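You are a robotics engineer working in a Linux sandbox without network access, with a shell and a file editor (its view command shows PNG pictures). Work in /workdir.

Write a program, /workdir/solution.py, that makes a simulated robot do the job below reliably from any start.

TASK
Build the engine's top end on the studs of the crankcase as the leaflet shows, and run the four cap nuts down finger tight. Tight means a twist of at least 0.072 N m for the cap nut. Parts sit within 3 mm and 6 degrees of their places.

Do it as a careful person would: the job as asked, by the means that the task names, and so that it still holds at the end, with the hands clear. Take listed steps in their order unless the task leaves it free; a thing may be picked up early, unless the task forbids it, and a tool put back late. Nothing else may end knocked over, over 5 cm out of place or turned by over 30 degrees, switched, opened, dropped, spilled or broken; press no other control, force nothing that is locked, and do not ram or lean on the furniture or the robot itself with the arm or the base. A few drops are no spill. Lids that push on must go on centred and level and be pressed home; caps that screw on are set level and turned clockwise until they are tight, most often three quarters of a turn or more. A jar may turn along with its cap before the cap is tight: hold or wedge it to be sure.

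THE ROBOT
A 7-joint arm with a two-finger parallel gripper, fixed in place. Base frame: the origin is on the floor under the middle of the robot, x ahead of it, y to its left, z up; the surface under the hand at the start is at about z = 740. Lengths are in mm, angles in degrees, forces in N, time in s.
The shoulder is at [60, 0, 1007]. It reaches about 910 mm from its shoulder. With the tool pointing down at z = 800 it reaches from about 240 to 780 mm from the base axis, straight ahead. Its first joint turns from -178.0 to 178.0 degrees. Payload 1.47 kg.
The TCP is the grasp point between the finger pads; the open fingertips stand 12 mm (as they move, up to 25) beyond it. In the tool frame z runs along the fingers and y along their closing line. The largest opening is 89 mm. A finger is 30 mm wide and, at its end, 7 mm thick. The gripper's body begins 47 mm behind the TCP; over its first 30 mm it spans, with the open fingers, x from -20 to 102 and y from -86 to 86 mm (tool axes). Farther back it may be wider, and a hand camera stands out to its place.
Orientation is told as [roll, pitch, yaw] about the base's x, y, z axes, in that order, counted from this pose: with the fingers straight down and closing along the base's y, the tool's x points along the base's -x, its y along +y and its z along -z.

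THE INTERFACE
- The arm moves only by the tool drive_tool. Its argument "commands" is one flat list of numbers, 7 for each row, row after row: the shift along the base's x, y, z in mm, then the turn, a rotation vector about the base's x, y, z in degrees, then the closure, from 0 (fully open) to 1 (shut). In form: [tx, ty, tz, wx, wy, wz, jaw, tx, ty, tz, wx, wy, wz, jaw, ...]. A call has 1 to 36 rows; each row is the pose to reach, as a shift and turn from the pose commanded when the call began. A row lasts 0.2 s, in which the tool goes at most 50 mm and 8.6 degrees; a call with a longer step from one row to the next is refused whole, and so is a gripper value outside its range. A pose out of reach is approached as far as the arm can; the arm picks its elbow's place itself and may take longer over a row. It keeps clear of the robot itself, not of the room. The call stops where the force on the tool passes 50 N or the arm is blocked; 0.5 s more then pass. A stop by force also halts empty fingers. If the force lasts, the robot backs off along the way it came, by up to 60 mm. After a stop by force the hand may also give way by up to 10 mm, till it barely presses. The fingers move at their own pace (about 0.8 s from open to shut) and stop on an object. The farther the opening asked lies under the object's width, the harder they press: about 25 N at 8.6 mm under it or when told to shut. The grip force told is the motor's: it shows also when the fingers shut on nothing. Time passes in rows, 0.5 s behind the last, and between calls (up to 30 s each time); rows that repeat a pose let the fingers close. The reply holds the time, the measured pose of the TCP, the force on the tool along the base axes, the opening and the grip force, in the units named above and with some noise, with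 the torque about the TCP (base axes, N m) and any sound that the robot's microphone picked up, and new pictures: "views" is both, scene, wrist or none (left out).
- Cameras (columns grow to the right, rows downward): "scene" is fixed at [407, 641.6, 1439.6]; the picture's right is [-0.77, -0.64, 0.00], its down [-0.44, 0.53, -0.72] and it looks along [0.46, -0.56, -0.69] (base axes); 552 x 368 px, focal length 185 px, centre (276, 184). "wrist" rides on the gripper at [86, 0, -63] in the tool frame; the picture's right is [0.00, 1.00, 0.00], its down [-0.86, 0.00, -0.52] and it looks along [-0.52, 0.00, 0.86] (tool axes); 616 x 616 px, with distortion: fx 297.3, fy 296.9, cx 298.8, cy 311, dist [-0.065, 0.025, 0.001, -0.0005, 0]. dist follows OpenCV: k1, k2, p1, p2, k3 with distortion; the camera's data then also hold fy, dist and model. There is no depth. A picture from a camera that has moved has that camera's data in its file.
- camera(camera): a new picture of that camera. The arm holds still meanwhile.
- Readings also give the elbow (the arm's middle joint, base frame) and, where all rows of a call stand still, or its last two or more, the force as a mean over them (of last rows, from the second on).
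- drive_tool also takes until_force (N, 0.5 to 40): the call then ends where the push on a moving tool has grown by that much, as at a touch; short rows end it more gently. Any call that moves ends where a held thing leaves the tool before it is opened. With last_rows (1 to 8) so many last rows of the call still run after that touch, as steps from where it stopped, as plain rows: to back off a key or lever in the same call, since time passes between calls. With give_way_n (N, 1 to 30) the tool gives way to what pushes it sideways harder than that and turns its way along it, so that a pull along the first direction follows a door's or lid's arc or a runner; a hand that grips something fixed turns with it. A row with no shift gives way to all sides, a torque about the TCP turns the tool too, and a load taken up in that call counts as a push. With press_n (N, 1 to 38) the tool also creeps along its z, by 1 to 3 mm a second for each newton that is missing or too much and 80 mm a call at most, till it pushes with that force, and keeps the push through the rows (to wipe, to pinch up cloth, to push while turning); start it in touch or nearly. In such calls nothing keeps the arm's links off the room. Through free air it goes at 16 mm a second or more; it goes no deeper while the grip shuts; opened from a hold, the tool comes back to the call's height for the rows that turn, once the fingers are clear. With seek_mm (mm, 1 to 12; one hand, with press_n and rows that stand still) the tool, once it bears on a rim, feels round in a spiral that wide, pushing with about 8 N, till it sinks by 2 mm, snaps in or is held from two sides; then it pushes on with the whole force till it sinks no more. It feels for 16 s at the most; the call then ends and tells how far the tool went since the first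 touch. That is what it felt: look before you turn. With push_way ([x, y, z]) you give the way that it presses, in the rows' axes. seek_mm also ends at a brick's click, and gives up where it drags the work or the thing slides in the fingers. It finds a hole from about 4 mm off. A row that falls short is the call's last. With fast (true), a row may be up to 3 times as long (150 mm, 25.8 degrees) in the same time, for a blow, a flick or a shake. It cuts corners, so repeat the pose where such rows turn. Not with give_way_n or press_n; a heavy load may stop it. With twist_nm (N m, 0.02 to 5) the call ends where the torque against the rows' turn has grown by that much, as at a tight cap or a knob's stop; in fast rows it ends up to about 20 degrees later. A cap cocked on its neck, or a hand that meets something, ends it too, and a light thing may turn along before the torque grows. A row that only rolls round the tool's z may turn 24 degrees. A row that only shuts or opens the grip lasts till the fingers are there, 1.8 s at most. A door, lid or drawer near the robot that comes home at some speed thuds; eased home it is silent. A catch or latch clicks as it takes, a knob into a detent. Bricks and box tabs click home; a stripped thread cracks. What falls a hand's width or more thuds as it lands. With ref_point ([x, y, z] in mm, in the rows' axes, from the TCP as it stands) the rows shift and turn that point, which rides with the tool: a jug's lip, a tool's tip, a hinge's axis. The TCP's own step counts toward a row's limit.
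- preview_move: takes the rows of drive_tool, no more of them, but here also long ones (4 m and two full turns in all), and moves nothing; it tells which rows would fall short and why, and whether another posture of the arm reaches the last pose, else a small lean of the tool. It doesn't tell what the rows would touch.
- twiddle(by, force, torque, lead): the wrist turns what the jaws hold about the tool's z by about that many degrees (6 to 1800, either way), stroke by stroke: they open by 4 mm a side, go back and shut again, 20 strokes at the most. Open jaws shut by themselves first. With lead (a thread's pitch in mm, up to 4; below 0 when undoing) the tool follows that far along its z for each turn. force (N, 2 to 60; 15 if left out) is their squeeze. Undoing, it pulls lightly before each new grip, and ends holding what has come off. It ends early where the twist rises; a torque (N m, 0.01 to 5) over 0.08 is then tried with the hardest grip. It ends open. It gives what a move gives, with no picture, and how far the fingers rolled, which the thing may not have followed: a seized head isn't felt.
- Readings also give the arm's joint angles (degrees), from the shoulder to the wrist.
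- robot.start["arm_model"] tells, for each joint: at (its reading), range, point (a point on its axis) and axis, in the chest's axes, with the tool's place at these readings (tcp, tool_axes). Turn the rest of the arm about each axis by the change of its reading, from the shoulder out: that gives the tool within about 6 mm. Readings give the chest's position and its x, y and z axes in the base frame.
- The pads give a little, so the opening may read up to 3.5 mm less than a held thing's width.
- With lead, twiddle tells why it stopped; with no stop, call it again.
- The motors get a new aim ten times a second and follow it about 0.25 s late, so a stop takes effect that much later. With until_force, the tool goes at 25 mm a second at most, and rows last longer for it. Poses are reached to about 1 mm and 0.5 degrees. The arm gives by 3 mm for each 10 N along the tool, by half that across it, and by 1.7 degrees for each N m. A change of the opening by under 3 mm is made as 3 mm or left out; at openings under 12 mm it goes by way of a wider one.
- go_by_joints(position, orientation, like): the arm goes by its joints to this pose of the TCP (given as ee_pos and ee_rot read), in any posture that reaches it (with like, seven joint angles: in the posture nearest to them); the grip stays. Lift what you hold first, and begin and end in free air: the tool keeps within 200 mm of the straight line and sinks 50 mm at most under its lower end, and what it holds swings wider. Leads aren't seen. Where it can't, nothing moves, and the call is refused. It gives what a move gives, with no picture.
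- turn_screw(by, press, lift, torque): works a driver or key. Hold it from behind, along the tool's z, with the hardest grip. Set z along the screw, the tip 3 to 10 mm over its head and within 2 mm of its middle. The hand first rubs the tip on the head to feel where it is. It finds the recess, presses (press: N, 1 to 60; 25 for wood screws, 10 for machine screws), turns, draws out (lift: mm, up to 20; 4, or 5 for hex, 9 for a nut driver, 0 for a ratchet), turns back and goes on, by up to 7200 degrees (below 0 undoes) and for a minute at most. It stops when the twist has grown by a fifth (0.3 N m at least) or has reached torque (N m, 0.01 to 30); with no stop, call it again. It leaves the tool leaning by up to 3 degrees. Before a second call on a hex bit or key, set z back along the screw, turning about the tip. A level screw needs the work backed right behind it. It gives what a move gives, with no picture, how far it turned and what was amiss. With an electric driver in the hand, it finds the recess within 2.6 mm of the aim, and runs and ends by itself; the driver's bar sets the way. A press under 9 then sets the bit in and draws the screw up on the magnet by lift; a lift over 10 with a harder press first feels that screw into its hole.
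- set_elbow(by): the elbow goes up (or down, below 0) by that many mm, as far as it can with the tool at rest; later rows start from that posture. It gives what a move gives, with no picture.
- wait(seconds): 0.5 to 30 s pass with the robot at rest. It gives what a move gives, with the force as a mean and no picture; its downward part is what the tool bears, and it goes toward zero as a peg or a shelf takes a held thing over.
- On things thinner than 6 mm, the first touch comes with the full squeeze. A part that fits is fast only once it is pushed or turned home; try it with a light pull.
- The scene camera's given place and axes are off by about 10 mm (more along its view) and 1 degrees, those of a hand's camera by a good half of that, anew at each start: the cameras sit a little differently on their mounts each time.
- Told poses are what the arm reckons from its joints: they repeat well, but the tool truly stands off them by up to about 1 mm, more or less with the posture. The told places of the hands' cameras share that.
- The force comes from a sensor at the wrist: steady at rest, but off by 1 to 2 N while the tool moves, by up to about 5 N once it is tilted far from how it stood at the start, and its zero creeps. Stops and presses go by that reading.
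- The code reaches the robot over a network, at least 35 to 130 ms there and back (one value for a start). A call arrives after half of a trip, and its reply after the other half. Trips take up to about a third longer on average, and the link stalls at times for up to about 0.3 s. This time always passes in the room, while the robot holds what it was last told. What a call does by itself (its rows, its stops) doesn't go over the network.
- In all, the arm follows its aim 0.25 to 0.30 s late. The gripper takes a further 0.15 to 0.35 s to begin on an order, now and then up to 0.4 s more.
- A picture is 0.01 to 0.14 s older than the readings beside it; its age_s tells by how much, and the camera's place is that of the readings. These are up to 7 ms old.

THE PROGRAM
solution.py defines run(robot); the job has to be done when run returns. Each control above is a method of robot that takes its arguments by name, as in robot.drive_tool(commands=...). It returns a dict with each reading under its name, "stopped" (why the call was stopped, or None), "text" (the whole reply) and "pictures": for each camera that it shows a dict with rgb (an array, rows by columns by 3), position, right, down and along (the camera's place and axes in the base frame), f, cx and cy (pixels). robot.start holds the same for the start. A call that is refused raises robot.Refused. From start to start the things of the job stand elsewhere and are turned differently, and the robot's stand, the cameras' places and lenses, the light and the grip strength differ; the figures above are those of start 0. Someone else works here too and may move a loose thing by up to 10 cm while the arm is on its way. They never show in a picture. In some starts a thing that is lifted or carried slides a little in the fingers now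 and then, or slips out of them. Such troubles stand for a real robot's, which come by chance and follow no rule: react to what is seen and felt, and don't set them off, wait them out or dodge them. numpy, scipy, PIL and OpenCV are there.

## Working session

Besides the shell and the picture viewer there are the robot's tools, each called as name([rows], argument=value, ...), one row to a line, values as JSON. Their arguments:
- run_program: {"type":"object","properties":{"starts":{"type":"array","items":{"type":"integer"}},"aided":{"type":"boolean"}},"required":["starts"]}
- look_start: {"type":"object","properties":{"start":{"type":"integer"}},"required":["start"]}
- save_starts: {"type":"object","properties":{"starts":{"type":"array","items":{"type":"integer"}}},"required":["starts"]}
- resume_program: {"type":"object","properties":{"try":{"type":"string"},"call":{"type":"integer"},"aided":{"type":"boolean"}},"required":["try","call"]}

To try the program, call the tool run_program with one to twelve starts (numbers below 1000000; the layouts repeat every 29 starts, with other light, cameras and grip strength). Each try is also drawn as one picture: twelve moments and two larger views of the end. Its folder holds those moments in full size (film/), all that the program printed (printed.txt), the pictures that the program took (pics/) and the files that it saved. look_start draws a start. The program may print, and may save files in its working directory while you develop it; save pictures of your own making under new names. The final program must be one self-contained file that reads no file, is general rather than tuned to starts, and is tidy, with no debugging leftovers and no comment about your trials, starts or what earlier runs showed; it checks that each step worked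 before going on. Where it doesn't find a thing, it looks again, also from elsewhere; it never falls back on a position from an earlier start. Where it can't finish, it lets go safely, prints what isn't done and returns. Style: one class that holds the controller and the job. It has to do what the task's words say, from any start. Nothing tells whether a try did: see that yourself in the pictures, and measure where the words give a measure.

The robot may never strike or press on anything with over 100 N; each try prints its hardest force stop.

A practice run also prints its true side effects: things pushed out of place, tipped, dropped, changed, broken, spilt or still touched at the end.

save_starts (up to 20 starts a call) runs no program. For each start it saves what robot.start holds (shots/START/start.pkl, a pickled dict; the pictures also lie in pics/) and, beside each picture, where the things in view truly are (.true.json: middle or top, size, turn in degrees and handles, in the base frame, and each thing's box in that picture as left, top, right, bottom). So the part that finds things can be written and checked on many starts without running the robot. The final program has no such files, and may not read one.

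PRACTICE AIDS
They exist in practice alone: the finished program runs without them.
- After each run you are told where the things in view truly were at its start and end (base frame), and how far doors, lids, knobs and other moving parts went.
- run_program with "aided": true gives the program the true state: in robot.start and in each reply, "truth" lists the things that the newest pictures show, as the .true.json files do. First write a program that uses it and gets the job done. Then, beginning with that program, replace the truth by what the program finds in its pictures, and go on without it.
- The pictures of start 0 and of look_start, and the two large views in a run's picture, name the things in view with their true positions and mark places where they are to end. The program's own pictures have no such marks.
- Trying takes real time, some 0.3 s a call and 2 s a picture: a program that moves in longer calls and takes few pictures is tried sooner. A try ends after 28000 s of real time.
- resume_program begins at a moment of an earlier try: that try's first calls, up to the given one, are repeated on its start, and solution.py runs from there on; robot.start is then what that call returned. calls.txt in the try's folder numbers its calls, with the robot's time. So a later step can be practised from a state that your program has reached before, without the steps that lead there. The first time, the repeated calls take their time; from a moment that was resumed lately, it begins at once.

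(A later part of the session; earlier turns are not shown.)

```bash
cd /workdir; cat src/20_motion.py src/30_camera.py src/40_edges.py src/45_relief.py
```

```text
    # ------------------------------------------------------------------ kinematics

    def forward(self, joints):
        """The tool's pose, and each joint's point and axis."""
        rotation, shift, points, axes = np.eye(3), np.zeros(3), [], []
        for point, axis, angle in zip(self.arm.points, self.arm.axes, joints - self.arm.at):
            points.append(rotation @ point + shift)
            axes.append(rotation @ axis)
            rotation = rotation @ spin(axis * angle)
            shift = points[-1] - rotation @ point
        return pose(shift, rotation) @ self.arm.tool, np.array(points), np.array(axes)

    def solve(self, goal, seed=None):
        """Elbow-up joint angles for a tool pose, or None."""
        wrist = carry(goal, (0, 0, -247)) - self.shoulder
        if np.linalg.norm(wrist) > 722:
            return None
        if seed is None:
            azimuth = heading(wrist)
            seed = [azimuth, 10, 0, 100, 0, 80, wrap(azimuth - heading(goal[:3, 1]) - 90)]
        joints = np.array(seed, float)
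        ease = np.array([1, 1, 0.05, 1, 1, 1, 1])
        for _ in range(25):
            tool, points, axes = self.forward(joints)
            error = np.r_[(goal[:3, 3] - tool[:3, 3]) / 300, np.radians(turn_of(goal @ inverse(tool)))]
            if np.abs(error).max() < 1e-3:
                break
            jacobian = np.vstack([np.cross(axes, tool[:3, 3] - points).T / 300, axes.T]) * ease
            step = ease * (jacobian.T @ np.linalg.solve(jacobian @ jacobian.T + 2e-4 * np.eye(6), error))
            joints += np.degrees(step * min(1.0, 0.5 / np.abs(step).max()))
        else:
            return None
        return joints

    def posture(self, goal, seed=None, spare=1.0):
        """Joint angles for a pose that keep so much of the usual reserve from their limits, or None."""
        joints = self.solve(goal, seed)
        if joints is None:
            return None
        low, high = (self.arm.limits + spare * JOINT_RESERVE * (1, -1)).T
        return joints if np.all((low < joints) & (joints < high)) and joints[5] > 12 * spare else None

    # ------------------------------------------------------------------ moving

    def read(self, reply):
        rotation = Rotation.from_euler("xyz", reply["ee_rot"], degrees=True).as_matrix()
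        self.tool = pose(reply["ee_pos"], rotation @ TOOL_DOWN)
        self.joints = np.array(reply["joint angles"], float)
        self.force = np.array(reply.get("mean force", reply["wrist_force"]), float)
        self.width = reply["gripper_width"]
        self.reply = reply
        return reply

    def drive(self, rows, **options):
        commands = [float(value) for row in rows for value in (*row, self.jaw)]
        return self.read(self.robot.drive_tool(commands=commands, **options))

    def pause(self, rows=1, **options):
        return self.drive(np.zeros((rows, 6)), **options)

    def swing(self, goal, joints):
        angles = Rotation.from_matrix(goal[:3, :3] @ TOOL_DOWN).as_euler("xyz", degrees=True)
        reply = self.read(self.robot.go_by_joints(position=goal[:3, 3].tolist(), orientation=angles.tolist(),
                                                  like=joints.tolist()))
        self.aim = self.tool if reply["stopped"] else goal

    def follow(self, path, **options):
        """Drives through poses, one to a row; False if it stopped or fell short."""
        for start in range(0, len(path), 22):
            poses = path[start:start + 22]
            rows = [np.r_[goal[:3, 3] - self.aim[:3, 3], turn_of(goal @ inverse(self.aim))] for goal in poses]
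            stopped = self.drive(rows, **options)["stopped"]
            arrived = not stopped and np.all(np.less(gap(self.tool, poses[-1]), (6, 3)))
            self.aim = poses[-1] if arrived else self.tool
            self.check_hold()
            if not arrived:
                return False
        return True

    def glide(self, goal, pace=30.0, **options):
        """A straight move of `pace` mm a row at the most."""
        length, angle = gap(self.aim, goal)
        count = int(max(length / pace, angle / min(7.5, pace / 3))) + 1
        return self.follow([blend(self.aim, goal, part / count) for part in range(1, count + 1)], **options)

    def settle(self, goal, pace=30.0):
        """A straight move through free air, corrected for what the arm gives under its load."""
        for _ in range(4):
            if not self.glide(goal, pace):
                return False
            length, angle = gap(self.tool, goal)
            if length < 0.6 and angle < 0.35:
                break
            self.aim = blend(self.aim, self.tool, 1.0 if length > 1.3 else 0.5)
        return length < 2

    def set_width(self, width):
        self.jaw = float(np.clip(1 - width / FULL_OPEN, 0, 1))
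        self.pause()
        self.pause(2)

    def check_hold(self):
        if self.held and (self.width < self.held.least or "left" in (self.reply["stopped"] or "")):
            name, self.held = self.held.thing.part.name, None
            raise Mishap(f"the {name} has left the fingers")

    # ------------------------------------------------------------------ the hand camera

    def snap(self):
        """A picture from the hand, at rest."""
        picture = self.pause(views="wrist")["pictures"]["wrist"]
        told = np.array([picture["right"], picture["down"], picture["along"]]).T
        told = Rotation.from_matrix(told).as_matrix()
        if self.mount is None:
            self.mount = pose(told.T @ (picture["position"] - self.tool[:3, 3]))
            self.told_axes = self.tool[:3, :3].T @ told
        lens = np.array([[picture["f"], 0, picture["cx"]], [0, picture["fy"], picture["cy"]], [0, 0, 1]])
        view = Record(rgb=np.ascontiguousarray(picture["rgb"]), lens=lens, dist=np.array(picture["dist"], float),
                      told=pose(self.tool[:3, 3], told), tool=self.tool.copy(), width=self.width)
        return self.develop(view)

    def develop(self, view):
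        """Sets the camera's true pose, the colours as log ratios (red to green, green to blue), and the
        mask of what the hand doesn't hide."""
        view.eye = view.told @ self.mount
        view.soft = cv2.GaussianBlur(np.sqrt(view.rgb.astype(np.float32) + 4), (0, 0), 0.7)
        view.light = 2 * np.log(view.soft.mean(-1))
        view.tint = -np.diff(np.log(view.soft ** 2), axis=-1)
        view.brass = np.clip((view.tint[..., 1] - np.maximum(np.abs(view.tint[..., 0]), 0.2) - 0.15) / 0.2, 0, 1)
        view.clear = np.ones(view.rgb.shape[:2], np.uint8)
        weights = np.linspace(0, 1, 6)[:, None, None, None]
        for piece in hand_pieces(view.width)[:9]:
            points = (weights * piece[:, None] + (1 - weights) * piece[None]).reshape(-1, 3)
            local = carry(inverse(view.eye) @ view.tool, points)
            ahead = np.hypot(local[:, 0], local[:, 1]) < 2.2 * local[:, 2]
            if ahead.sum() > 2:
                pixels = self.project(view, carry(view.tool, points[ahead]))
                cv2.fillConvexPoly(view.clear, cv2.convexHull(np.round(pixels).astype(np.int32)), 0)
        view.clear[[0, -1]] = view.clear[:, [0, -1]] = 0
        view.clear = cv2.erode(view.clear, np.ones((5, 5), np.uint8))
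        return view

    @staticmethod
    def project(view, points):
        local = carry(inverse(view.eye), points)
        depth = np.maximum(local[..., 2], 0.3 * np.hypot(local[..., 0], local[..., 1]) + 1e-6)
        x, y = local[..., 0] / depth, local[..., 1] / depth
        k1, k2, p1, p2, k3 = view.dist
        r = x * x + y * y
        gain = 1 + r * (k1 + r * (k2 + r * k3))
        u = x * gain + 2 * p1 * x * y + p2 * (r + 2 * x * x)
        v = y * gain + 2 * p2 * x * y + p1 * (r + 2 * y * y)
        return np.stack([u * view.lens[0, 0] + view.lens[0, 2], v * view.lens[1, 1] + view.lens[1, 2]], -1)

    @staticmethod
    def sight_lines(view, pixels):
        """Directions in the camera's frame, with a depth of one."""
        pixels = np.asarray(pixels, float).reshape(-1, 1, 2)
        plane = cv2.undistortPointsIter(pixels, view.lens, view.dist, None, None, (3, 20, 1e-8))[:, 0]
        return np.c_[plane, np.ones(len(plane))]

    @staticmethod
    def sample(image, pixels, mode=cv2.INTER_LINEAR):
        flat_pixels = np.asarray(pixels, np.float32).reshape(-1, 2)
        count = len(flat_pixels)
        padded = np.resize(flat_pixels, (count // 512 + 1, 512, 2))
        values = cv2.remap(image, padded, None, mode)
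        return values.reshape(-1, *image.shape[2:])[:count].reshape(*np.shape(pixels)[:-1], *image.shape[2:])

    @staticmethod
    def lattice(frame, half_x, half_y, step):
        """Points of a level grid round a frame's origin: rows along y, columns along x."""
        x, y = np.meshgrid(np.arange(-half_x, half_x + step / 2, step), np.arange(-half_y, half_y + step / 2, step))
        return carry(frame, np.stack([x, y, np.zeros_like(x)], -1))

    def rectify(self, view, points, layer="rgb"):
        """A layer of the picture at the points, and where it shows them."""
        pixels = self.project(view, points)
        return self.sample(getattr(view, layer), pixels), self.sample(view.clear, pixels, cv2.INTER_NEAREST) > 0

    def calibrate(self, views):
        """Finds how the camera truly sits on the hand from features that the pictures share."""
        sift, matcher = cv2.SIFT_create(1500, contrastThreshold=0.015, enable_precise_upscale=True), cv2.BFMatcher()
        features = []
        for view in views:
            mask = cv2.erode(view.clear, np.ones((51, 51), np.uint8))
            spots, marks = sift.detectAndCompute(cv2.cvtColor(view.rgb, cv2.COLOR_RGB2GRAY), mask)
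            features.append((self.sight_lines(view, [spot.pt for spot in spots]), marks))
        pairs, lines = [], []
        for i, j in itertools.combinations(range(len(views)), 2):
            for best, second in matcher.knnMatch(features[i][1], features[j][1], k=2):
                if best.distance < 0.7 * second.distance:
                    pairs.append((i, j))
                    lines.append((features[i][0][best.queryIdx], features[j][0][best.trainIdx]))
        pairs, lines = np.array(pairs), unit(lines)
        told, mount = np.array([view.told for view in views]), self.mount

        def misses(change, chosen):
            eyes = (told @ mount @ pose(change[:3], spin(change[3:])))[pairs[chosen]]
            rays = np.einsum("nkij,nkj->nki", eyes[..., :3, :3], lines[chosen])
            base = eyes[:, 1, :3, 3] - eyes[:, 0, :3, 3]
            normals = np.cross(base[:, None], rays)
            return 300 * np.sum(rays[:, 0] * normals[:, 1], -1) / np.sqrt(np.sum(normals ** 2, (1, 2)) + 1e-6)

        change = np.zeros(6)
        for gate, scale in ((30, 4), (6, 1), (2, 0.4)):
            chosen = np.abs(misses(change, slice(None))) < gate
            change = least_squares(misses, change, args=(chosen,), loss="cauchy", f_scale=scale).x
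        self.mount = mount @ pose(change[:3], spin(change[3:]))
        for view in views:
            self.develop(view)
        return np.sum(np.abs(misses(change, slice(None))) < 1)

    def camera_pose(self, eye, side, tilt):
        """The tool pose that puts the camera at `eye`, looking away from `side`, `tilt` off the vertical."""
        rotation = attitude(side, tilt - CAMERA_PITCH)
        return pose(eye - rotation @ self.told_axes @ self.mount[:3, 3], rotation)

    # ------------------------------------------------------------------ fitting outlines to pictures

    def nearest_edges(self, view, points, tangents, reach):
        """For each outline point: the edge's pixel across the outline, its normal and its weight."""
        pixels = self.project(view, points)
        along = unit(self.project(view, points + 0.5 * tangents) - pixels)
        normals = along[:, ::-1] * (1, -1)
        offsets = np.arange(-reach - 1, reach + 1.1, 0.5)
        probes = pixels[:, None] + offsets[:, None] * normals[:, None]
        profile = sum(self.sample(view.soft, probes + side * along[:, None]) for side in (-1, 0, 1)) / 3
        slope = np.linalg.norm(profile[:, 2:] - profile[:, :-2], axis=-1)
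        before, here, after = slope[:, :-2], slope[:, 1:-1], slope[:, 2:]
        peaks = np.where((here >= before) & (here > after), here, 0)
        best = np.argmax(peaks * np.exp(-(offsets[2:-2] / reach) ** 2), 1)
        before, here, after, peak = (a[np.arange(len(best)), best] for a in (before, here, after, peaks))
        found = offsets[2:-2][best] + 0.25 * (after - before) / np.maximum(2 * here - before - after, 1e-6) * (peak > 0)
        visible = self.sample(view.clear, probes[:, [0, -1]], cv2.INTER_NEAREST).all(1)
        weights = visible * peak ** 2 / (peak ** 2 + 0.15 ** 2)
        return pixels + found[:, None] * normals, normals, weights, visible

    def fit(self, views, outline, slack, reaches):
        """Adjusts values, from zero, until outline(values, view) lies on the pictures' edges.

        `slack` tells how far each value may be off. Returns the values and the
        share of the visible outline that lies on an edge.
        """
        slack = np.array(slack, float)
        values, share = np.zeros(len(slack)), 0.0
        for reach in reaches:
            rows, misses, weights, shown = [], [], [], 0
            for view in views:
                points, tangents = outline(values, view)
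                targets, normals, weight, visible = self.nearest_edges(view, points, tangents, reach)
                pixels = self.project(view, points)
                rows.append(np.stack([np.sum((self.project(view, outline(values + step, view)[0]) - pixels) * normals, 1)
                                      for step in 0.01 * np.diag(slack)], 1) / 0.01)
                misses.append(np.sum((targets - pixels) * normals, 1))
                weights.append(weight)
                shown += visible.sum()
            rows, misses, weights = np.vstack(rows), np.concatenate(misses), np.concatenate(weights)
            change = np.zeros(len(values))
            for scale in np.array([1, 0.6, 0.4, 0.25, 0.25, 0.25]) * reach:
                trust = weights / (1 + ((misses - rows @ change) / scale) ** 2) ** 2
                normal = rows.T @ (rows * trust[:, None]) + np.eye(len(values))
                change = np.linalg.solve(normal, rows.T @ (trust * misses) - values / slack)
            values = values + change * slack
            share = np.sum(weights * (np.abs(misses - rows @ change) < 1)) / max(shown, 20)
        return values, share

    @staticmethod
    def lines_of(part, eye):
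        """Points and tangents of the lines that a part shows to an eye, all in the part's frame."""
        if part.profile is None:
            return part.lines
        lines = [part.lines]
        for (z0, r0), (z1, r1) in zip(part.profile, part.profile[1:]):
            if z1 > z0:
                count = int((z1 - z0) / 1.2) + 1
                parts = (np.arange(count) + 0.5) / count
                z, radius, slope = z0 + parts * (z1 - z0), r0 + parts * (r1 - r0), (r1 - r0) / (z1 - z0)
                cosine = (radius + slope * (eye[2] - z)) / np.hypot(eye[0], eye[1])
                z, radius, cosine = (a[np.abs(cosine) < 1] for a in (z, radius, cosine))
                for side in (-1, 1):
                    angle = np.arctan2(eye[1], eye[0]) + side * np.arccos(cosine)
                    points = np.c_[radius * np.cos(angle), radius * np.sin(angle), z]
                    normals = np.c_[np.cos(angle), np.sin(angle), np.full(len(z), -slope)]
                    lines.append(np.c_[points, unit(np.cross(normals, eye - points))])
        lines = np.vstack(lines)
        probes = lines[:, None, :3] + np.arange(1.0, 30, 1.5)[:, None] * unit(eye - lines[:, :3])[:, None]
        inside = np.hypot(probes[..., 0], probes[..., 1]) + 0.1 < np.interp(probes[..., 2], *part.profile.T, 0, 0)
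        return lines[~inside.any(1)]

    def fit_part(self, views, part, guess, slack, reaches=(8, 5, 3, 2, 2), axes=None):
        """The part's pose near a guess, and the share of its outline that the pictures bear out.

        `slack` holds three shifts and three turns along `axes`, the base's if none are given.
        """
        axes = np.eye(3) if axes is None else axes[:3, :3]
        lines = {id(view): self.lines_of(part, carry(inverse(guess), view.eye[:3, 3])) for view in views}

        def placed(values):
            return pose(guess[:3, 3] + axes @ values[:3], spin(axes @ values[3:]) @ guess[:3, :3])

        def outline(values, view):
            frame, own = placed(values), lines[id(view)]
            return carry(frame, own[:, :3]), own[:, 3:] @ frame[:3, :3].T

        values, share = self.fit(views, outline, slack, reaches)
        return placed(values), share

    # ------------------------------------------------------------------ the relief of the bench

    def cells(self, points):
        """Column and row in the relief, which has a cell for each square millimetre."""
        return carry(inverse(self.area), points)[..., :2] + AREA

    def lookup(self, relief, points):
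        cells = np.clip(np.round(self.cells(points)).astype(int), 0, 2 * AREA)
        return relief[cells[..., 1], cells[..., 0]]

    def relief(self, without=()):
        """The height of whatever stands at each place."""
        heights = self.ground.copy()
        for thing in self.things:
            if thing in without:
                continue
            for solid in thing.part.solids:
                clouds = [carry(thing.pose, cloud) for cloud in solid]
                outlines = [cv2.convexHull(np.round(16 * self.cells(cloud)).astype(np.int32)) for cloud in clouds]
                left, low, width, height = np.array(cv2.boundingRect(outlines[0])) // 16 + (0, 0, 2, 2)
                patch = heights[max(low, 0):max(low + height, 0), max(left, 0):max(left + width, 0)]
                if patch.size:
                    outlines = [outline - 16 * np.int32([max(left, 0), max(low, 0)]) for outline in outlines]
                    top = cv2.fillPoly(np.zeros_like(patch), outlines, clouds[0][:, 2].max(), shift=4)
                    np.maximum(patch, top, out=patch)
        return heights

    def in_sight(self, relief, eye, points):
        """Whether nothing in the relief stands between the eye and each point."""
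        rays = points[..., None, :] + np.arange(12, 200, 8.0)[:, None] * unit(eye - points)[..., None, :]
        return np.all(self.lookup(relief, rays) < rays[..., 2], -1)

    def chart_clutter(self, views):
        """Enters all that is neither bare bench nor a known thing: the leaflets, far off, and low clutter."""
        grid = self.lattice(self.area, *AREA, 4)
        bare = np.zeros(grid.shape[:2], np.uint8)
        for view in views:
            tint, seen = self.rectify(view, grid, "tint")
            bare += seen & (tint[..., 0] < 0.5 * tint[..., 1] - 0.13)
        bare = cv2.morphologyEx((bare > 1).astype(np.uint8), cv2.MORPH_OPEN, disc(1))
        wide = cv2.morphologyEx(bare, cv2.MORPH_OPEN, disc(3))
        top = cv2.fillConvexPoly(np.zeros_like(bare), cv2.convexHull(cv2.findNonZero(wide)), 1)
        self.ground[:] = self.bench
        known = cv2.dilate((self.lookup(self.relief(), grid) > self.bench).astype(np.uint8), disc(3))
        clutter = cv2.morphologyEx(top * (1 - bare) * (1 - known), cv2.MORPH_OPEN, disc(2))
        far = cv2.morphologyEx((1 - bare) * (1 - known), cv2.MORPH_OPEN, disc(8))
        far[:(AREA[1] + 150) // 4] = 0
        slope = np.cumsum(np.maximum.accumulate(far, 0), 0) * 4 / np.tan(np.radians(LEAFLET_LEAN))
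        heights = np.maximum(22.0 * clutter, np.minimum(slope, LEAFLET_HEIGHT))
        self.ground[:] = self.bench + cv2.resize(heights, self.ground.shape[::-1], interpolation=cv2.INTER_NEAREST)
        self.bench_top = cv2.resize(top, self.ground.shape[::-1], interpolation=cv2.INTER_NEAREST)

    def chart(self, without=()):
        """The relief, widened by each of the margins."""
        layers = [self.relief(without)]
        for growth in np.diff(MARGINS, prepend=0):
            layers.append(cv2.dilate(layers[-1], disc(growth)))
        return layers[1:]

    def leeway(self, chart, tool, width, level, joints=None, load=None):
        """How far the hand could sink before it comes too near to anything; wider margins at a higher level."""
        fingers, body = hand_points(round(width))
        groups = [(carry(tool, fingers), level, 0.5), (carry(tool, body), level + 1, MARGINS[level + 1])]
        if load is not None:
            groups.append((carry(tool, load), level + 1, 0.0))
        if joints is not None:
            _, points, axes = self.forward(joints)
            hub = carry(tool, [(0, 0, z) for z in (-175, -210, -245, -280)])
            balls = np.vstack([hub, (hub[1] + points[5]) / 2, points[5] - FOREARM @ axes[4:6]])
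            groups.append(((balls[:, None] + 42 * BOWL).reshape(-1, 3), max(level + 1, 2), 6.0))
        return min(np.min(points[:, 2] - self.lookup(chart[layer], points)) - under for points, layer, under in groups)
```

```bash
cd /workdir; cat src/50_finding.py src/55_travel.py src/57_looking.py
```

```text
    # ------------------------------------------------------------------ finding things

    def showing(self, views, point, relief, most=4):
        """The views that show a point best."""
        good = [view for view in views if self.rectify(view, point[None])[1][0]
                and self.in_sight(relief, view.eye[:3, 3], point + 8 * UP)]
        return sorted(good, key=lambda view: np.linalg.norm(view.eye[:3, 3] - point))[:most]

    def zone_grid(self, zone, level, step):
        return self.lattice(shifted(zone.frame, level * UP), *zone.half, step)

    def blend_views(self, views, grid, relief, layer, measure=lambda image: image):
        """The mean of a measure of the views' layer over a grid; the steeper a view, the more it counts."""
        total, count, coarse = 0, 1e-3, grid[::4, ::4]
        for view in views:
            image, seen = self.rectify(view, grid, layer)
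            eye = view.eye[:3, 3]
            weight = unit(eye - coarse)[..., 2] ** 6 * (0.02 + self.in_sight(relief, eye, coarse))
            weight = cv2.resize(weight, seen.shape[::-1]) * cv2.erode(seen.astype(np.uint8), disc(3))
            total, count = total + weight * measure(image), count + weight
        return total / count

    def spot_flat(self, views, zone, relief, part):
        """Looks for the lines of a part's top face among the edges seen at that height."""
        def directions(image):
            doubled = np.sum((cv2.Sobel(image, -1, 1, 0) + 1j * cv2.Sobel(image, -1, 0, 1)) ** 2, -1)
            return doubled / (np.abs(doubled) + 8)

        grid = self.zone_grid(zone, part.height + (RACK.height if part.tint else 0), 2)
        field = self.blend_views(views, grid, relief, "soft", directions)
        field = cv2.GaussianBlur(field.real, (0, 0), 0.7) + 1j * cv2.GaussianBlur(field.imag, (0, 0), 0.7)
        size = [fft.next_fast_len(length + 80) for length in field.shape]
        spectrum = fft.fft2(field.astype(np.complex64), size)
        points, tangents = part.lines[:, 0] + 1j * part.lines[:, 1], part.lines[:, 3] + 1j * part.lines[:, 4]
        best, yaws = np.zeros(field.shape), np.zeros(field.shape)
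        for yaw in np.arange(0, 360, 240 / np.abs(points).max()):
            turn = np.exp(1j * np.radians(yaw))
            pattern, cells = np.zeros(size, np.complex64), np.round(points * turn / 2)
            np.add.at(pattern, (cells.imag.astype(int), cells.real.astype(int)), -(tangents * turn) ** 2 / len(points))
            score = fft.ifft2(spectrum * fft.fft2(pattern).conj()).real[:len(field), :field.shape[1]]
            yaws[score > best] = yaw
            best = np.maximum(best, score)
        return [(best[top], pose(grid[top], zone.frame[:3, :3]) @ flat(0, 0, 0, yaws[top]))
                for top in peaks(best, 8, 0.08)[:5]]

    def spot_nuts(self, views, zone, relief):
        """Looks for small patches of brass."""
        guesses = []
        for level in (7, 19):
            grid = self.zone_grid(zone, level, 2)
            brass = self.blend_views(views, grid, relief, "brass")
            score = cv2.GaussianBlur(brass, (0, 0), 1.5) - 2 * cv2.GaussianBlur(brass, (0, 0), 7)
            guesses += [(score[top], pose(grid[top] - 7 * UP)) for top in peaks(score, 5, 0.1)]
        return guesses

    def spot_dowels(self, views, zone, relief):
        """Looks for a bright rim round a dark bore, a dowel's height over whatever can bear it."""
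        def rims(light):
            around = np.sort([np.roll(light, step, (0, 1)) for step in np.int32(ring(0, 0, 4.2)[::2, :2].round())], 0)
            return np.clip(around[1] - cv2.blur(light, (3, 3)), 0, 0.6)

        guesses = []
        for level in (0, 8, 12.5):
            grid = self.zone_grid(zone, level + DOWEL.height, 1)
            bears = np.abs(self.lookup(relief, grid) - self.bench - level) < 3
            score = self.blend_views(views, grid, relief, "light", rims) * cv2.dilate(bears.astype(np.uint8), disc(2))
            guesses += [(score[top], pose(grid[top] - DOWEL.height * UP)) for top in peaks(score, 6, 0.06)]
        return guesses

    def spot_camshaft(self, views, zone, relief):
        """Looks for its four bright bands and its black sprocket."""
        spots = [[(x, y, 0) for x in CAMSHAFT.profile[:, 0].reshape(-1, 2).mean(1)] for y in (-5, 0, 5)]
        guesses = []
        for level in (23, 33):
            grid = self.zone_grid(zone, level, 1.5)
            light = cv2.blur(self.blend_views(views, grid, relief, "light"), (2, 2))
            best, yaws = np.zeros(light.shape), np.zeros(light.shape)
            for yaw in range(0, 360, 6):
                steps = np.int32(np.round(carry(flat(0, 0, 0, yaw), spots) / 1.5))
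                score = self.banding(np.mean([[np.roll(light, -step[1::-1], (0, 1)) for step in row]
                                              for row in steps], 0))
                yaws[score > best] = yaw
                best = np.maximum(best, score)
            best *= self.lookup(relief, grid) < self.bench + 20
            guesses += [(best[top], pose(grid[top] - 8 * UP, zone.frame[:3, :3] @ spin((0, 0, yaws[top])) @ ON_ITS_SIDE))
                        for top in peaks(best, 8, 0.05)]
        return guesses

    @staticmethod
    def banding(levels):
        """How much the camshaft's bands stand out, from the light on each of its nine sections."""
        bands, gaps = levels[2::2], levels[1::2]
        steps = np.minimum(bands - gaps, np.concatenate([bands[:-1] - gaps[1:], bands[-1:] - gaps[-1:]]))
        return np.minimum(0.5 * (bands.min(0) - levels[0]), steps.min(0) + steps.mean(0))

    def contrast(self, views, part, frame):
        """How clearly a dowel's bore or the camshaft's bands show."""
        def light(view, points):
            return self.rectify(view, carry(frame, points), "light")[0]

        results = []
        for view in views:
            eye = carry(inverse(frame), view.eye[:3, 3])
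            if part is DOWEL:
                rim, bore = (light(view, ring(0, 0, radius, DOWEL.height * (eye[2] > 0))[:, :3]) for radius in (4.2, 1))
                results.append(0.5 * (np.percentile(rim, 25) - bore.mean()))
            else:
                z, radius = part.profile.reshape(-1, 2, 2).mean(1).T
                levels = np.array([light(view, np.c_[np.outer(radius, bearing(heading(eye) + turn)[:2]), z])
                                   for turn in range(-50, 51, 20)])
                results.append(self.banding(np.r_[np.sort(levels[:, 0])[1], levels[:, 1:].mean(0)]))
        return np.percentile(results, 70)

    def tint_of(self, views, frame):
        """The colour of a gasket's two long sides."""
        spots = carry(frame, [(x, y, 0) for x in range(-14, 15, 4) for y in (-33, 33)])
        samples = [tint[seen] for tint, seen in (self.rectify(view, spots, "tint") for view in views)]
        return np.median(np.vstack(samples + [np.zeros((1, 2))]), 0)

    def weigh(self, views, part, guess, relief):
        """A thing fitted near a guess; its score tells how well the pictures bear it out."""
        if part is NUT:
            return self.weigh_nut(views, guess, relief)
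        if part is DOWEL:
            frame, score = self.fit_part(views, part, guess, (2, 2, 0.7, 2, 2, 2), (3, 2, 2))
        else:
            slack = (3, 3, 4, 8, 8, 4) if part is CAMSHAFT else (3, 3, 1.5, 1, 1, 4)
            frame, score = self.fit_part(views, part, guess, slack)
        if part.tint and np.linalg.norm(self.tint_of(views, frame) - part.tint) > 0.25:
            score = 0.0
        if part.profile is not None:
            score *= np.clip(self.contrast(views, part, frame) / 0.25, 0, 1)
        return Record(part=part, pose=frame, score=score, relaid=0)

    def weigh_nut(self, views, guess, relief):
        """Tries the ways a nut can stand or lie round the guess's middle against the brass in the pictures."""
        middle = carry(guess, (0, 0, 7))
        overlap = self.brass_overlap(views, middle)
        supports = self.lookup(relief, middle + ring(0, 0, 4)[:, :3])

        def placed(tilt, values):
            rotation = spin((0, 0, 8 * values[3])) @ spin((0, tilt, 0))
            return pose(middle + values[:3] - 7 * rotation[:, 2], rotation)

        def tried(tilt, values, steps):
            def rate(trial):
                foot = middle[2] + trial[2] - (9.5 if tilt == 180 else 7)
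                return overlap(placed(tilt, trial)) - 0.012 * np.abs(foot - supports).min()

            return *climb(rate, values, np.eye(4)[:4 if tilt == NUT_LYING else 3], steps), tilt

        centred = tried(0, np.zeros(4), (3, 1.5))[1]
        lying = max((tried(NUT_LYING, centred + (0, 0, 0, yaw / 8), (1,)) for yaw in range(0, 360, 45)), key=first)[1]
        score, values, tilt = max((tried(tilt, values, (1, 0.5, 0.5, 0.25))
                                   for tilt, values in ((0, centred), (180, centred), (NUT_LYING, lying))), key=first)
        return Record(part=NUT, pose=placed(tilt, values), score=score, relaid=0)

    def brass_overlap(self, views, middle):
        """A function that tells how well a nut at a pose covers the brass that is seen round a point."""
        cloud = NUT.solids[0][0]
        pieces = [cloud[cloud[:, 2] < 2], cloud[np.hypot(cloud[:, 0], cloud[:, 1]) < 7]]
        patches = []
        for view in views:
            centre = self.project(view, middle)
            step = view.lens[0, 0] / carry(inverse(view.eye), middle)[2] / 2
            pixels = centre + step * np.moveaxis(np.mgrid[-36:37, -36:37][::-1], 0, -1)
            patches.append((view, centre, step, self.sample(view.brass, pixels),
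                            self.sample(view.clear, pixels, cv2.INTER_NEAREST)))

        def overlap(frame):
            shared, either = 0, 1e-6
            for view, centre, step, brass, seen in patches:
                shape = np.zeros(brass.shape, np.uint8)
                for piece in pieces:
                    pixels = (self.project(view, carry(frame, piece)) - centre) / step + 36
                    cv2.fillConvexPoly(shape, cv2.convexHull(np.int32(16 * pixels + 0.5)), 255, cv2.LINE_AA, 4)
                shared += np.sum(seen * np.minimum(shape / 255, brass))
                either += np.sum(seen * np.maximum(shape / 255, brass))
            return shared / either

        return overlap

    def detect(self, views, part, zone, count=1):
        """Up to `count` things of a kind in a zone, besides the known ones."""
        relief, found = self.relief(), []
        if part.profile is None:
            guesses = self.spot_flat(views, zone, relief, part)
        else:
            spot = self.spot_nuts if part is NUT else self.spot_dowels if part is DOWEL else self.spot_camshaft
            guesses = spot(views, zone, relief)
        for promise, guess in sorted(guesses, key=first, reverse=True)[:14]:
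            near = self.showing(views, self.middle(part, guess), relief)
            if len(near) > 1:
                thing = self.weigh(near, part, guess, relief)
                found.append((thing.score + promise / 2, thing))
        chosen = []
        for _, thing in sorted(found, key=first, reverse=True):
            others = [self.middle(part, other.pose) for other in chosen + self.things if other.part is part]
            apart = all(np.linalg.norm((self.middle(part, thing.pose) - other)[:2]) > 11 for other in others)
            if apart and thing.score > part.least:
                chosen.append(thing)
        return chosen[:count]

    @staticmethod
    def middle(part, frame):
        return carry(frame, (0, 0, 0 if part.profile is None else part.profile[[0, -1], 0].mean()))

    # ------------------------------------------------------------------ getting about

    def ascent(self, tool, joints, height, spare=0.7):
        """Steps from a pose up toward a height over the bench, drawn sideways only as far as the reach demands."""
        way = [Record(tool=tool, joints=joints, drawn=False)]
        outward = unit((tool[:3, 3] - self.shoulder) * (1, 1, 0))
        while (last := way[-1]).tool[2, 3] < self.bench + height:
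            for pull in (0, -6, -12, 8, -20, -30, 20):
                tool = shifted(last.tool, 25 * UP + pull * outward)
                if (joints := self.posture(tool, last.joints, spare)) is not None:
                    way.append(Record(tool=tool, joints=joints, drawn=last.drawn or pull != 0))
                    break
            else:
                break
        return way

    def crossing(self, start, end):
        """Steps from one posture to another, with all joints turning evenly."""
        errors = [step.tool @ inverse(self.forward(step.joints)[0]) for step in (start, end)]

        def step_at(part):
            joints = start.joints + part * (end.joints - start.joints)
            return Record(tool=blend(*errors, part) @ self.forward(joints)[0], joints=joints)

        probes = [step_at(part).tool for part in np.linspace(0, 1, 9)]
        count = int(8 * np.max([np.divide(gap(a, b), (30, 7)) for a, b in zip(probes, probes[1:])])) + 1
        return [step_at(part) for part in np.linspace(0, 1, count + 1)]

    def skyline(self):
        """The chart to travel by: a part may have been put anywhere since it was last seen."""
        return [np.maximum(layer, self.bench + TALLEST) for layer in self.chart()]

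    def clears(self, skyline, tool, joints):
        load = carry(self.held.grip, bulk(self.held.thing.part)) if self.held else None
        return self.leeway(skyline, tool, self.width, 3, joints, load) >= 15

    def route(self, goal):
        """The legs of the lowest clear way to a pose: up, across and down."""
        skyline = self.skyline()
        ways = [self.ascent(self.aim, self.joints, CEILING, -1), self.ascent(goal, self.solve(goal), CEILING)]
        for height in np.arange(max(self.aim[2, 3], goal[2, 3]), max(way[-1].tool[2, 3] for way in ways) + 25, 25):
            up, down = (way[:1 + sum(step.tool[2, 3] < height - 1 for step in way)] for way in ways)
            across = self.crossing(up[-1], down[-1])
            if all(self.clears(skyline, step.tool, step.joints) for step in across):
                return up, across, down[::-1]
        raise Mishap("there is no clear way for the arm")

    def travel(self, goal):
        for _ in range(3):
            if all(self.follow([step.tool for step in leg[1:]]) for leg in self.route(goal)):
                return
            if self.reply["stopped"]:
                raise Mishap(f"the arm was stopped on its way: {self.reply['stopped']}")
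        raise Mishap("the arm fell short of its way")

    def rise(self):
        """Goes up till the hand and its load are clear of everything."""
        skyline, path = self.skyline(), []
        for step in self.ascent(self.aim, self.joints, CEILING, -1):
            path.append(step.tool)
            if self.clears(skyline, step.tool, step.joints):
                break
        return len(path) < 2 or self.glide(path[1], 8) and self.follow(path[2:])

    def approach(self, goal):
        """Travels to the first clear place over a pose; returns the steps down from there."""
        skyline, path = self.skyline(), []
        for step in self.ascent(goal, self.solve(goal), CEILING):
            path.append(step.tool)
            if len(path) > 1 and self.clears(skyline, step.tool, step.joints):
                break
        self.travel(path[-1])
        return path[-2::-1]

    def descend(self, path):
        """Goes down by steps, feeling for anything in the way; returns how far it stayed off the last."""
        if self.follow(path[:-1], until_force=7) and self.settle(self.aim) and self.glide(path[-1], 5, until_force=6):
            self.settle(path[-1])
        return gap(self.tool, path[-1])[0]

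    # ------------------------------------------------------------------ looking about

    def look(self, point, distance=215.0, slant=28.0, side=None, unlike=()):
        """A picture of a point: from about that far, that slant and that side, as reach and room allow."""
        skyline, relief, options = self.skyline(), self.relief(), []
        side = heading(self.aim[:3, 0]) if side is None else side
        for turn, tilt, farther in itertools.product(range(-180, 180, 30), range(-30, 51, 10), (0, 45, 100)):
            direction = np.sin(np.radians(tilt)) * bearing(side + turn) + np.cos(np.radians(tilt)) * UP
            cost = abs(abs(tilt) - slant) / 10 + abs(tilt - CAMERA_PITCH) / 40 + farther / 40 + abs(turn) / 100
            cost += 10 * any(angle_between(direction, view.eye[:3, 3] - point) < 35 for view in unlike)
            eye = point + (distance + farther) * direction
            options.append((cost + 6 * (not self.in_sight(relief, eye, point + 4 * UP)), eye, side + turn, tilt))
        for _, *stand in sorted(options, key=first):
            tool = self.camera_pose(*stand)
            if (joints := self.posture(tool)) is not None and self.clears(skyline, tool, joints):
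                self.travel(tool)
                return self.snap()
        raise Mishap("there is no place to look from")

    def look_twice(self, point):
        view = self.look(point)
        return [view, self.look(point, unlike=[view])]

    def find_stand(self):
        """Looks round for the red plate under the crankcase; its place becomes the middle of the work area."""
        self.overviews.append(self.snap())
        foot, ahead = self.shoulder * (1, 1, 0), heading(self.tool[:3, 3] - self.shoulder)
        for turns in ((-35, 0, 35), (75, -75), (-115, 115)):
            for turn in turns:
                goal = self.camera_pose(foot + 450 * bearing(ahead + turn) + (self.bench + 490) * UP, ahead + turn + 25, 8)
                self.swing(goal, self.solve(goal))
                self.overviews.append(self.snap())
            score, centre, yaw = self.spot_plate(self.overviews)
            if score > 200:
                yaw += 180 * (bearing(yaw + 90) @ (centre - foot) < 0)
                self.area = flat(*centre[:2], self.bench, yaw) @ pose((5, 0, 0))
                return
        raise Mishap("the crankcase is not in sight")

    def spot_plate(self, views):
        """The score, middle and yaw of the best match for the plate's red border."""
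        grid = self.lattice(flat(*self.shoulder[:2], self.bench + 8), 800, 800, 4)
        red, count = 0.0, 1e-3
        for view in views:
            tint, seen = self.rectify(view, grid, "tint")
            red, count = red + (seen & (tint[..., 0] > 0.8) & (tint[..., 1] < 0.35)), count + seen
        red, matches = np.minimum(1, 2 * red / count).astype(np.float32), []
        for yaw in range(0, 180, 3):
            local = np.abs(self.lattice(flat(0, 0, 0, -yaw), 140, 140, 4))
            outside = np.maximum(local[..., 0] - 93, local[..., 1] - 72)
            score = cv2.filter2D(red, -1, np.float32(np.abs(outside + 11) < 11) - (np.abs(outside - 15.5) < 9.5))
            matches.append((score.max(), grid.reshape(-1, 3)[score.argmax()], yaw))
        return max(matches, key=first)

    def scan(self):
        """Pictures of the whole work area, from other places each time."""
        shift, views = 45 * (self.scans > 0) * bearing(137 * self.scans), []
        for index, (x, y) in enumerate([(-255, -130), (-255, 130), (-85, 130), (-85, -130),
                                        (85, -130), (85, 130), (255, 130), (255, -130)]):
            point = carry(self.area, shift + (x, y, 0))
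            side = heading(point - self.shoulder) + 70 * (-1) ** (index + self.scans + 1)
            views.append(self.look(point, 385, 8, side))
        self.scans += 1
        return views

    def survey(self):
        """Finds the crankcase, trues the camera, and finds all the parts."""
        self.find_stand()
        beyond = np.arange(-AREA[1], AREA[1] + 1.0)[:, None] + np.zeros(2 * AREA[0] + 1) - 190
        self.ground = np.float32(self.bench + np.clip(beyond / np.tan(np.radians(LEAFLET_LEAN)), 0, LEAFLET_HEIGHT))
        case = Record(part=CRANKCASE, pose=shifted(self.area, DECK * UP))
        self.things, self.built = [case], [case]
        views = self.scan()
        middle = carry(case.pose, (0, 0, 100))
        close = [self.look(middle, side=heading(middle - self.shoulder) + turn) for turn in (-135, -45, 45, 135)]
        self.overviews += views + close
        if self.calibrate(self.overviews) < 200:
            raise Mishap("the pictures have too little in common to true the camera")
        case.pose, share = self.fit_part(close, CRANKCASE, case.pose, (6, 6, 1, 0.1, 0.1, 3), (12, 8, 5, 3, 2))
        if share < 0.4:
            raise Mishap("the crankcase's deck is not made out")
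        self.engine = flat(*case.pose[:2, 3], self.bench + DECK, heading(case.pose[:3, 0]))
        self.take_stock(views + close)

    def take_stock(self, views):
        """Forgets where the loose things were, and finds them in the pictures."""
        self.things = [thing for thing in self.things if self.on_engine(thing)]
        zone = Record(frame=self.area, half=(400, 320))
        for part in (BLOCK, RACK, BARREL, HEAD, COVER, *GASKETS, CAMSHAFT, NUT, DOWEL):
            count = (4 if part in (NUT, DOWEL) else 1) - sum(thing.part is part for thing in self.things)
            if count:
                self.things += self.detect(views, part, zone, count)
        self.chart_clutter(self.overviews + views)

    def on_engine(self, thing):
        return thing.pose[2, 3] > self.bench + DECK - 15

    def locate(self, thing):
        """Measures a thing from close by."""
        part, middle = thing.part, self.middle(thing.part, thing.pose)
        views = self.look_twice(np.r_[middle[:2], carry(thing.pose, bulk(part))[:, 2].max()])
        half = np.abs(bulk(part)).max() + 25
        self.things.remove(thing)
        found = self.detect(views, part, Record(frame=flat(*middle[:2], self.bench), half=(half, half)))
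        if not found:
            raise Mishap(f"the {part.name} is not where it was seen")
        thing.pose = found[0].pose
        self.things.append(thing)
```

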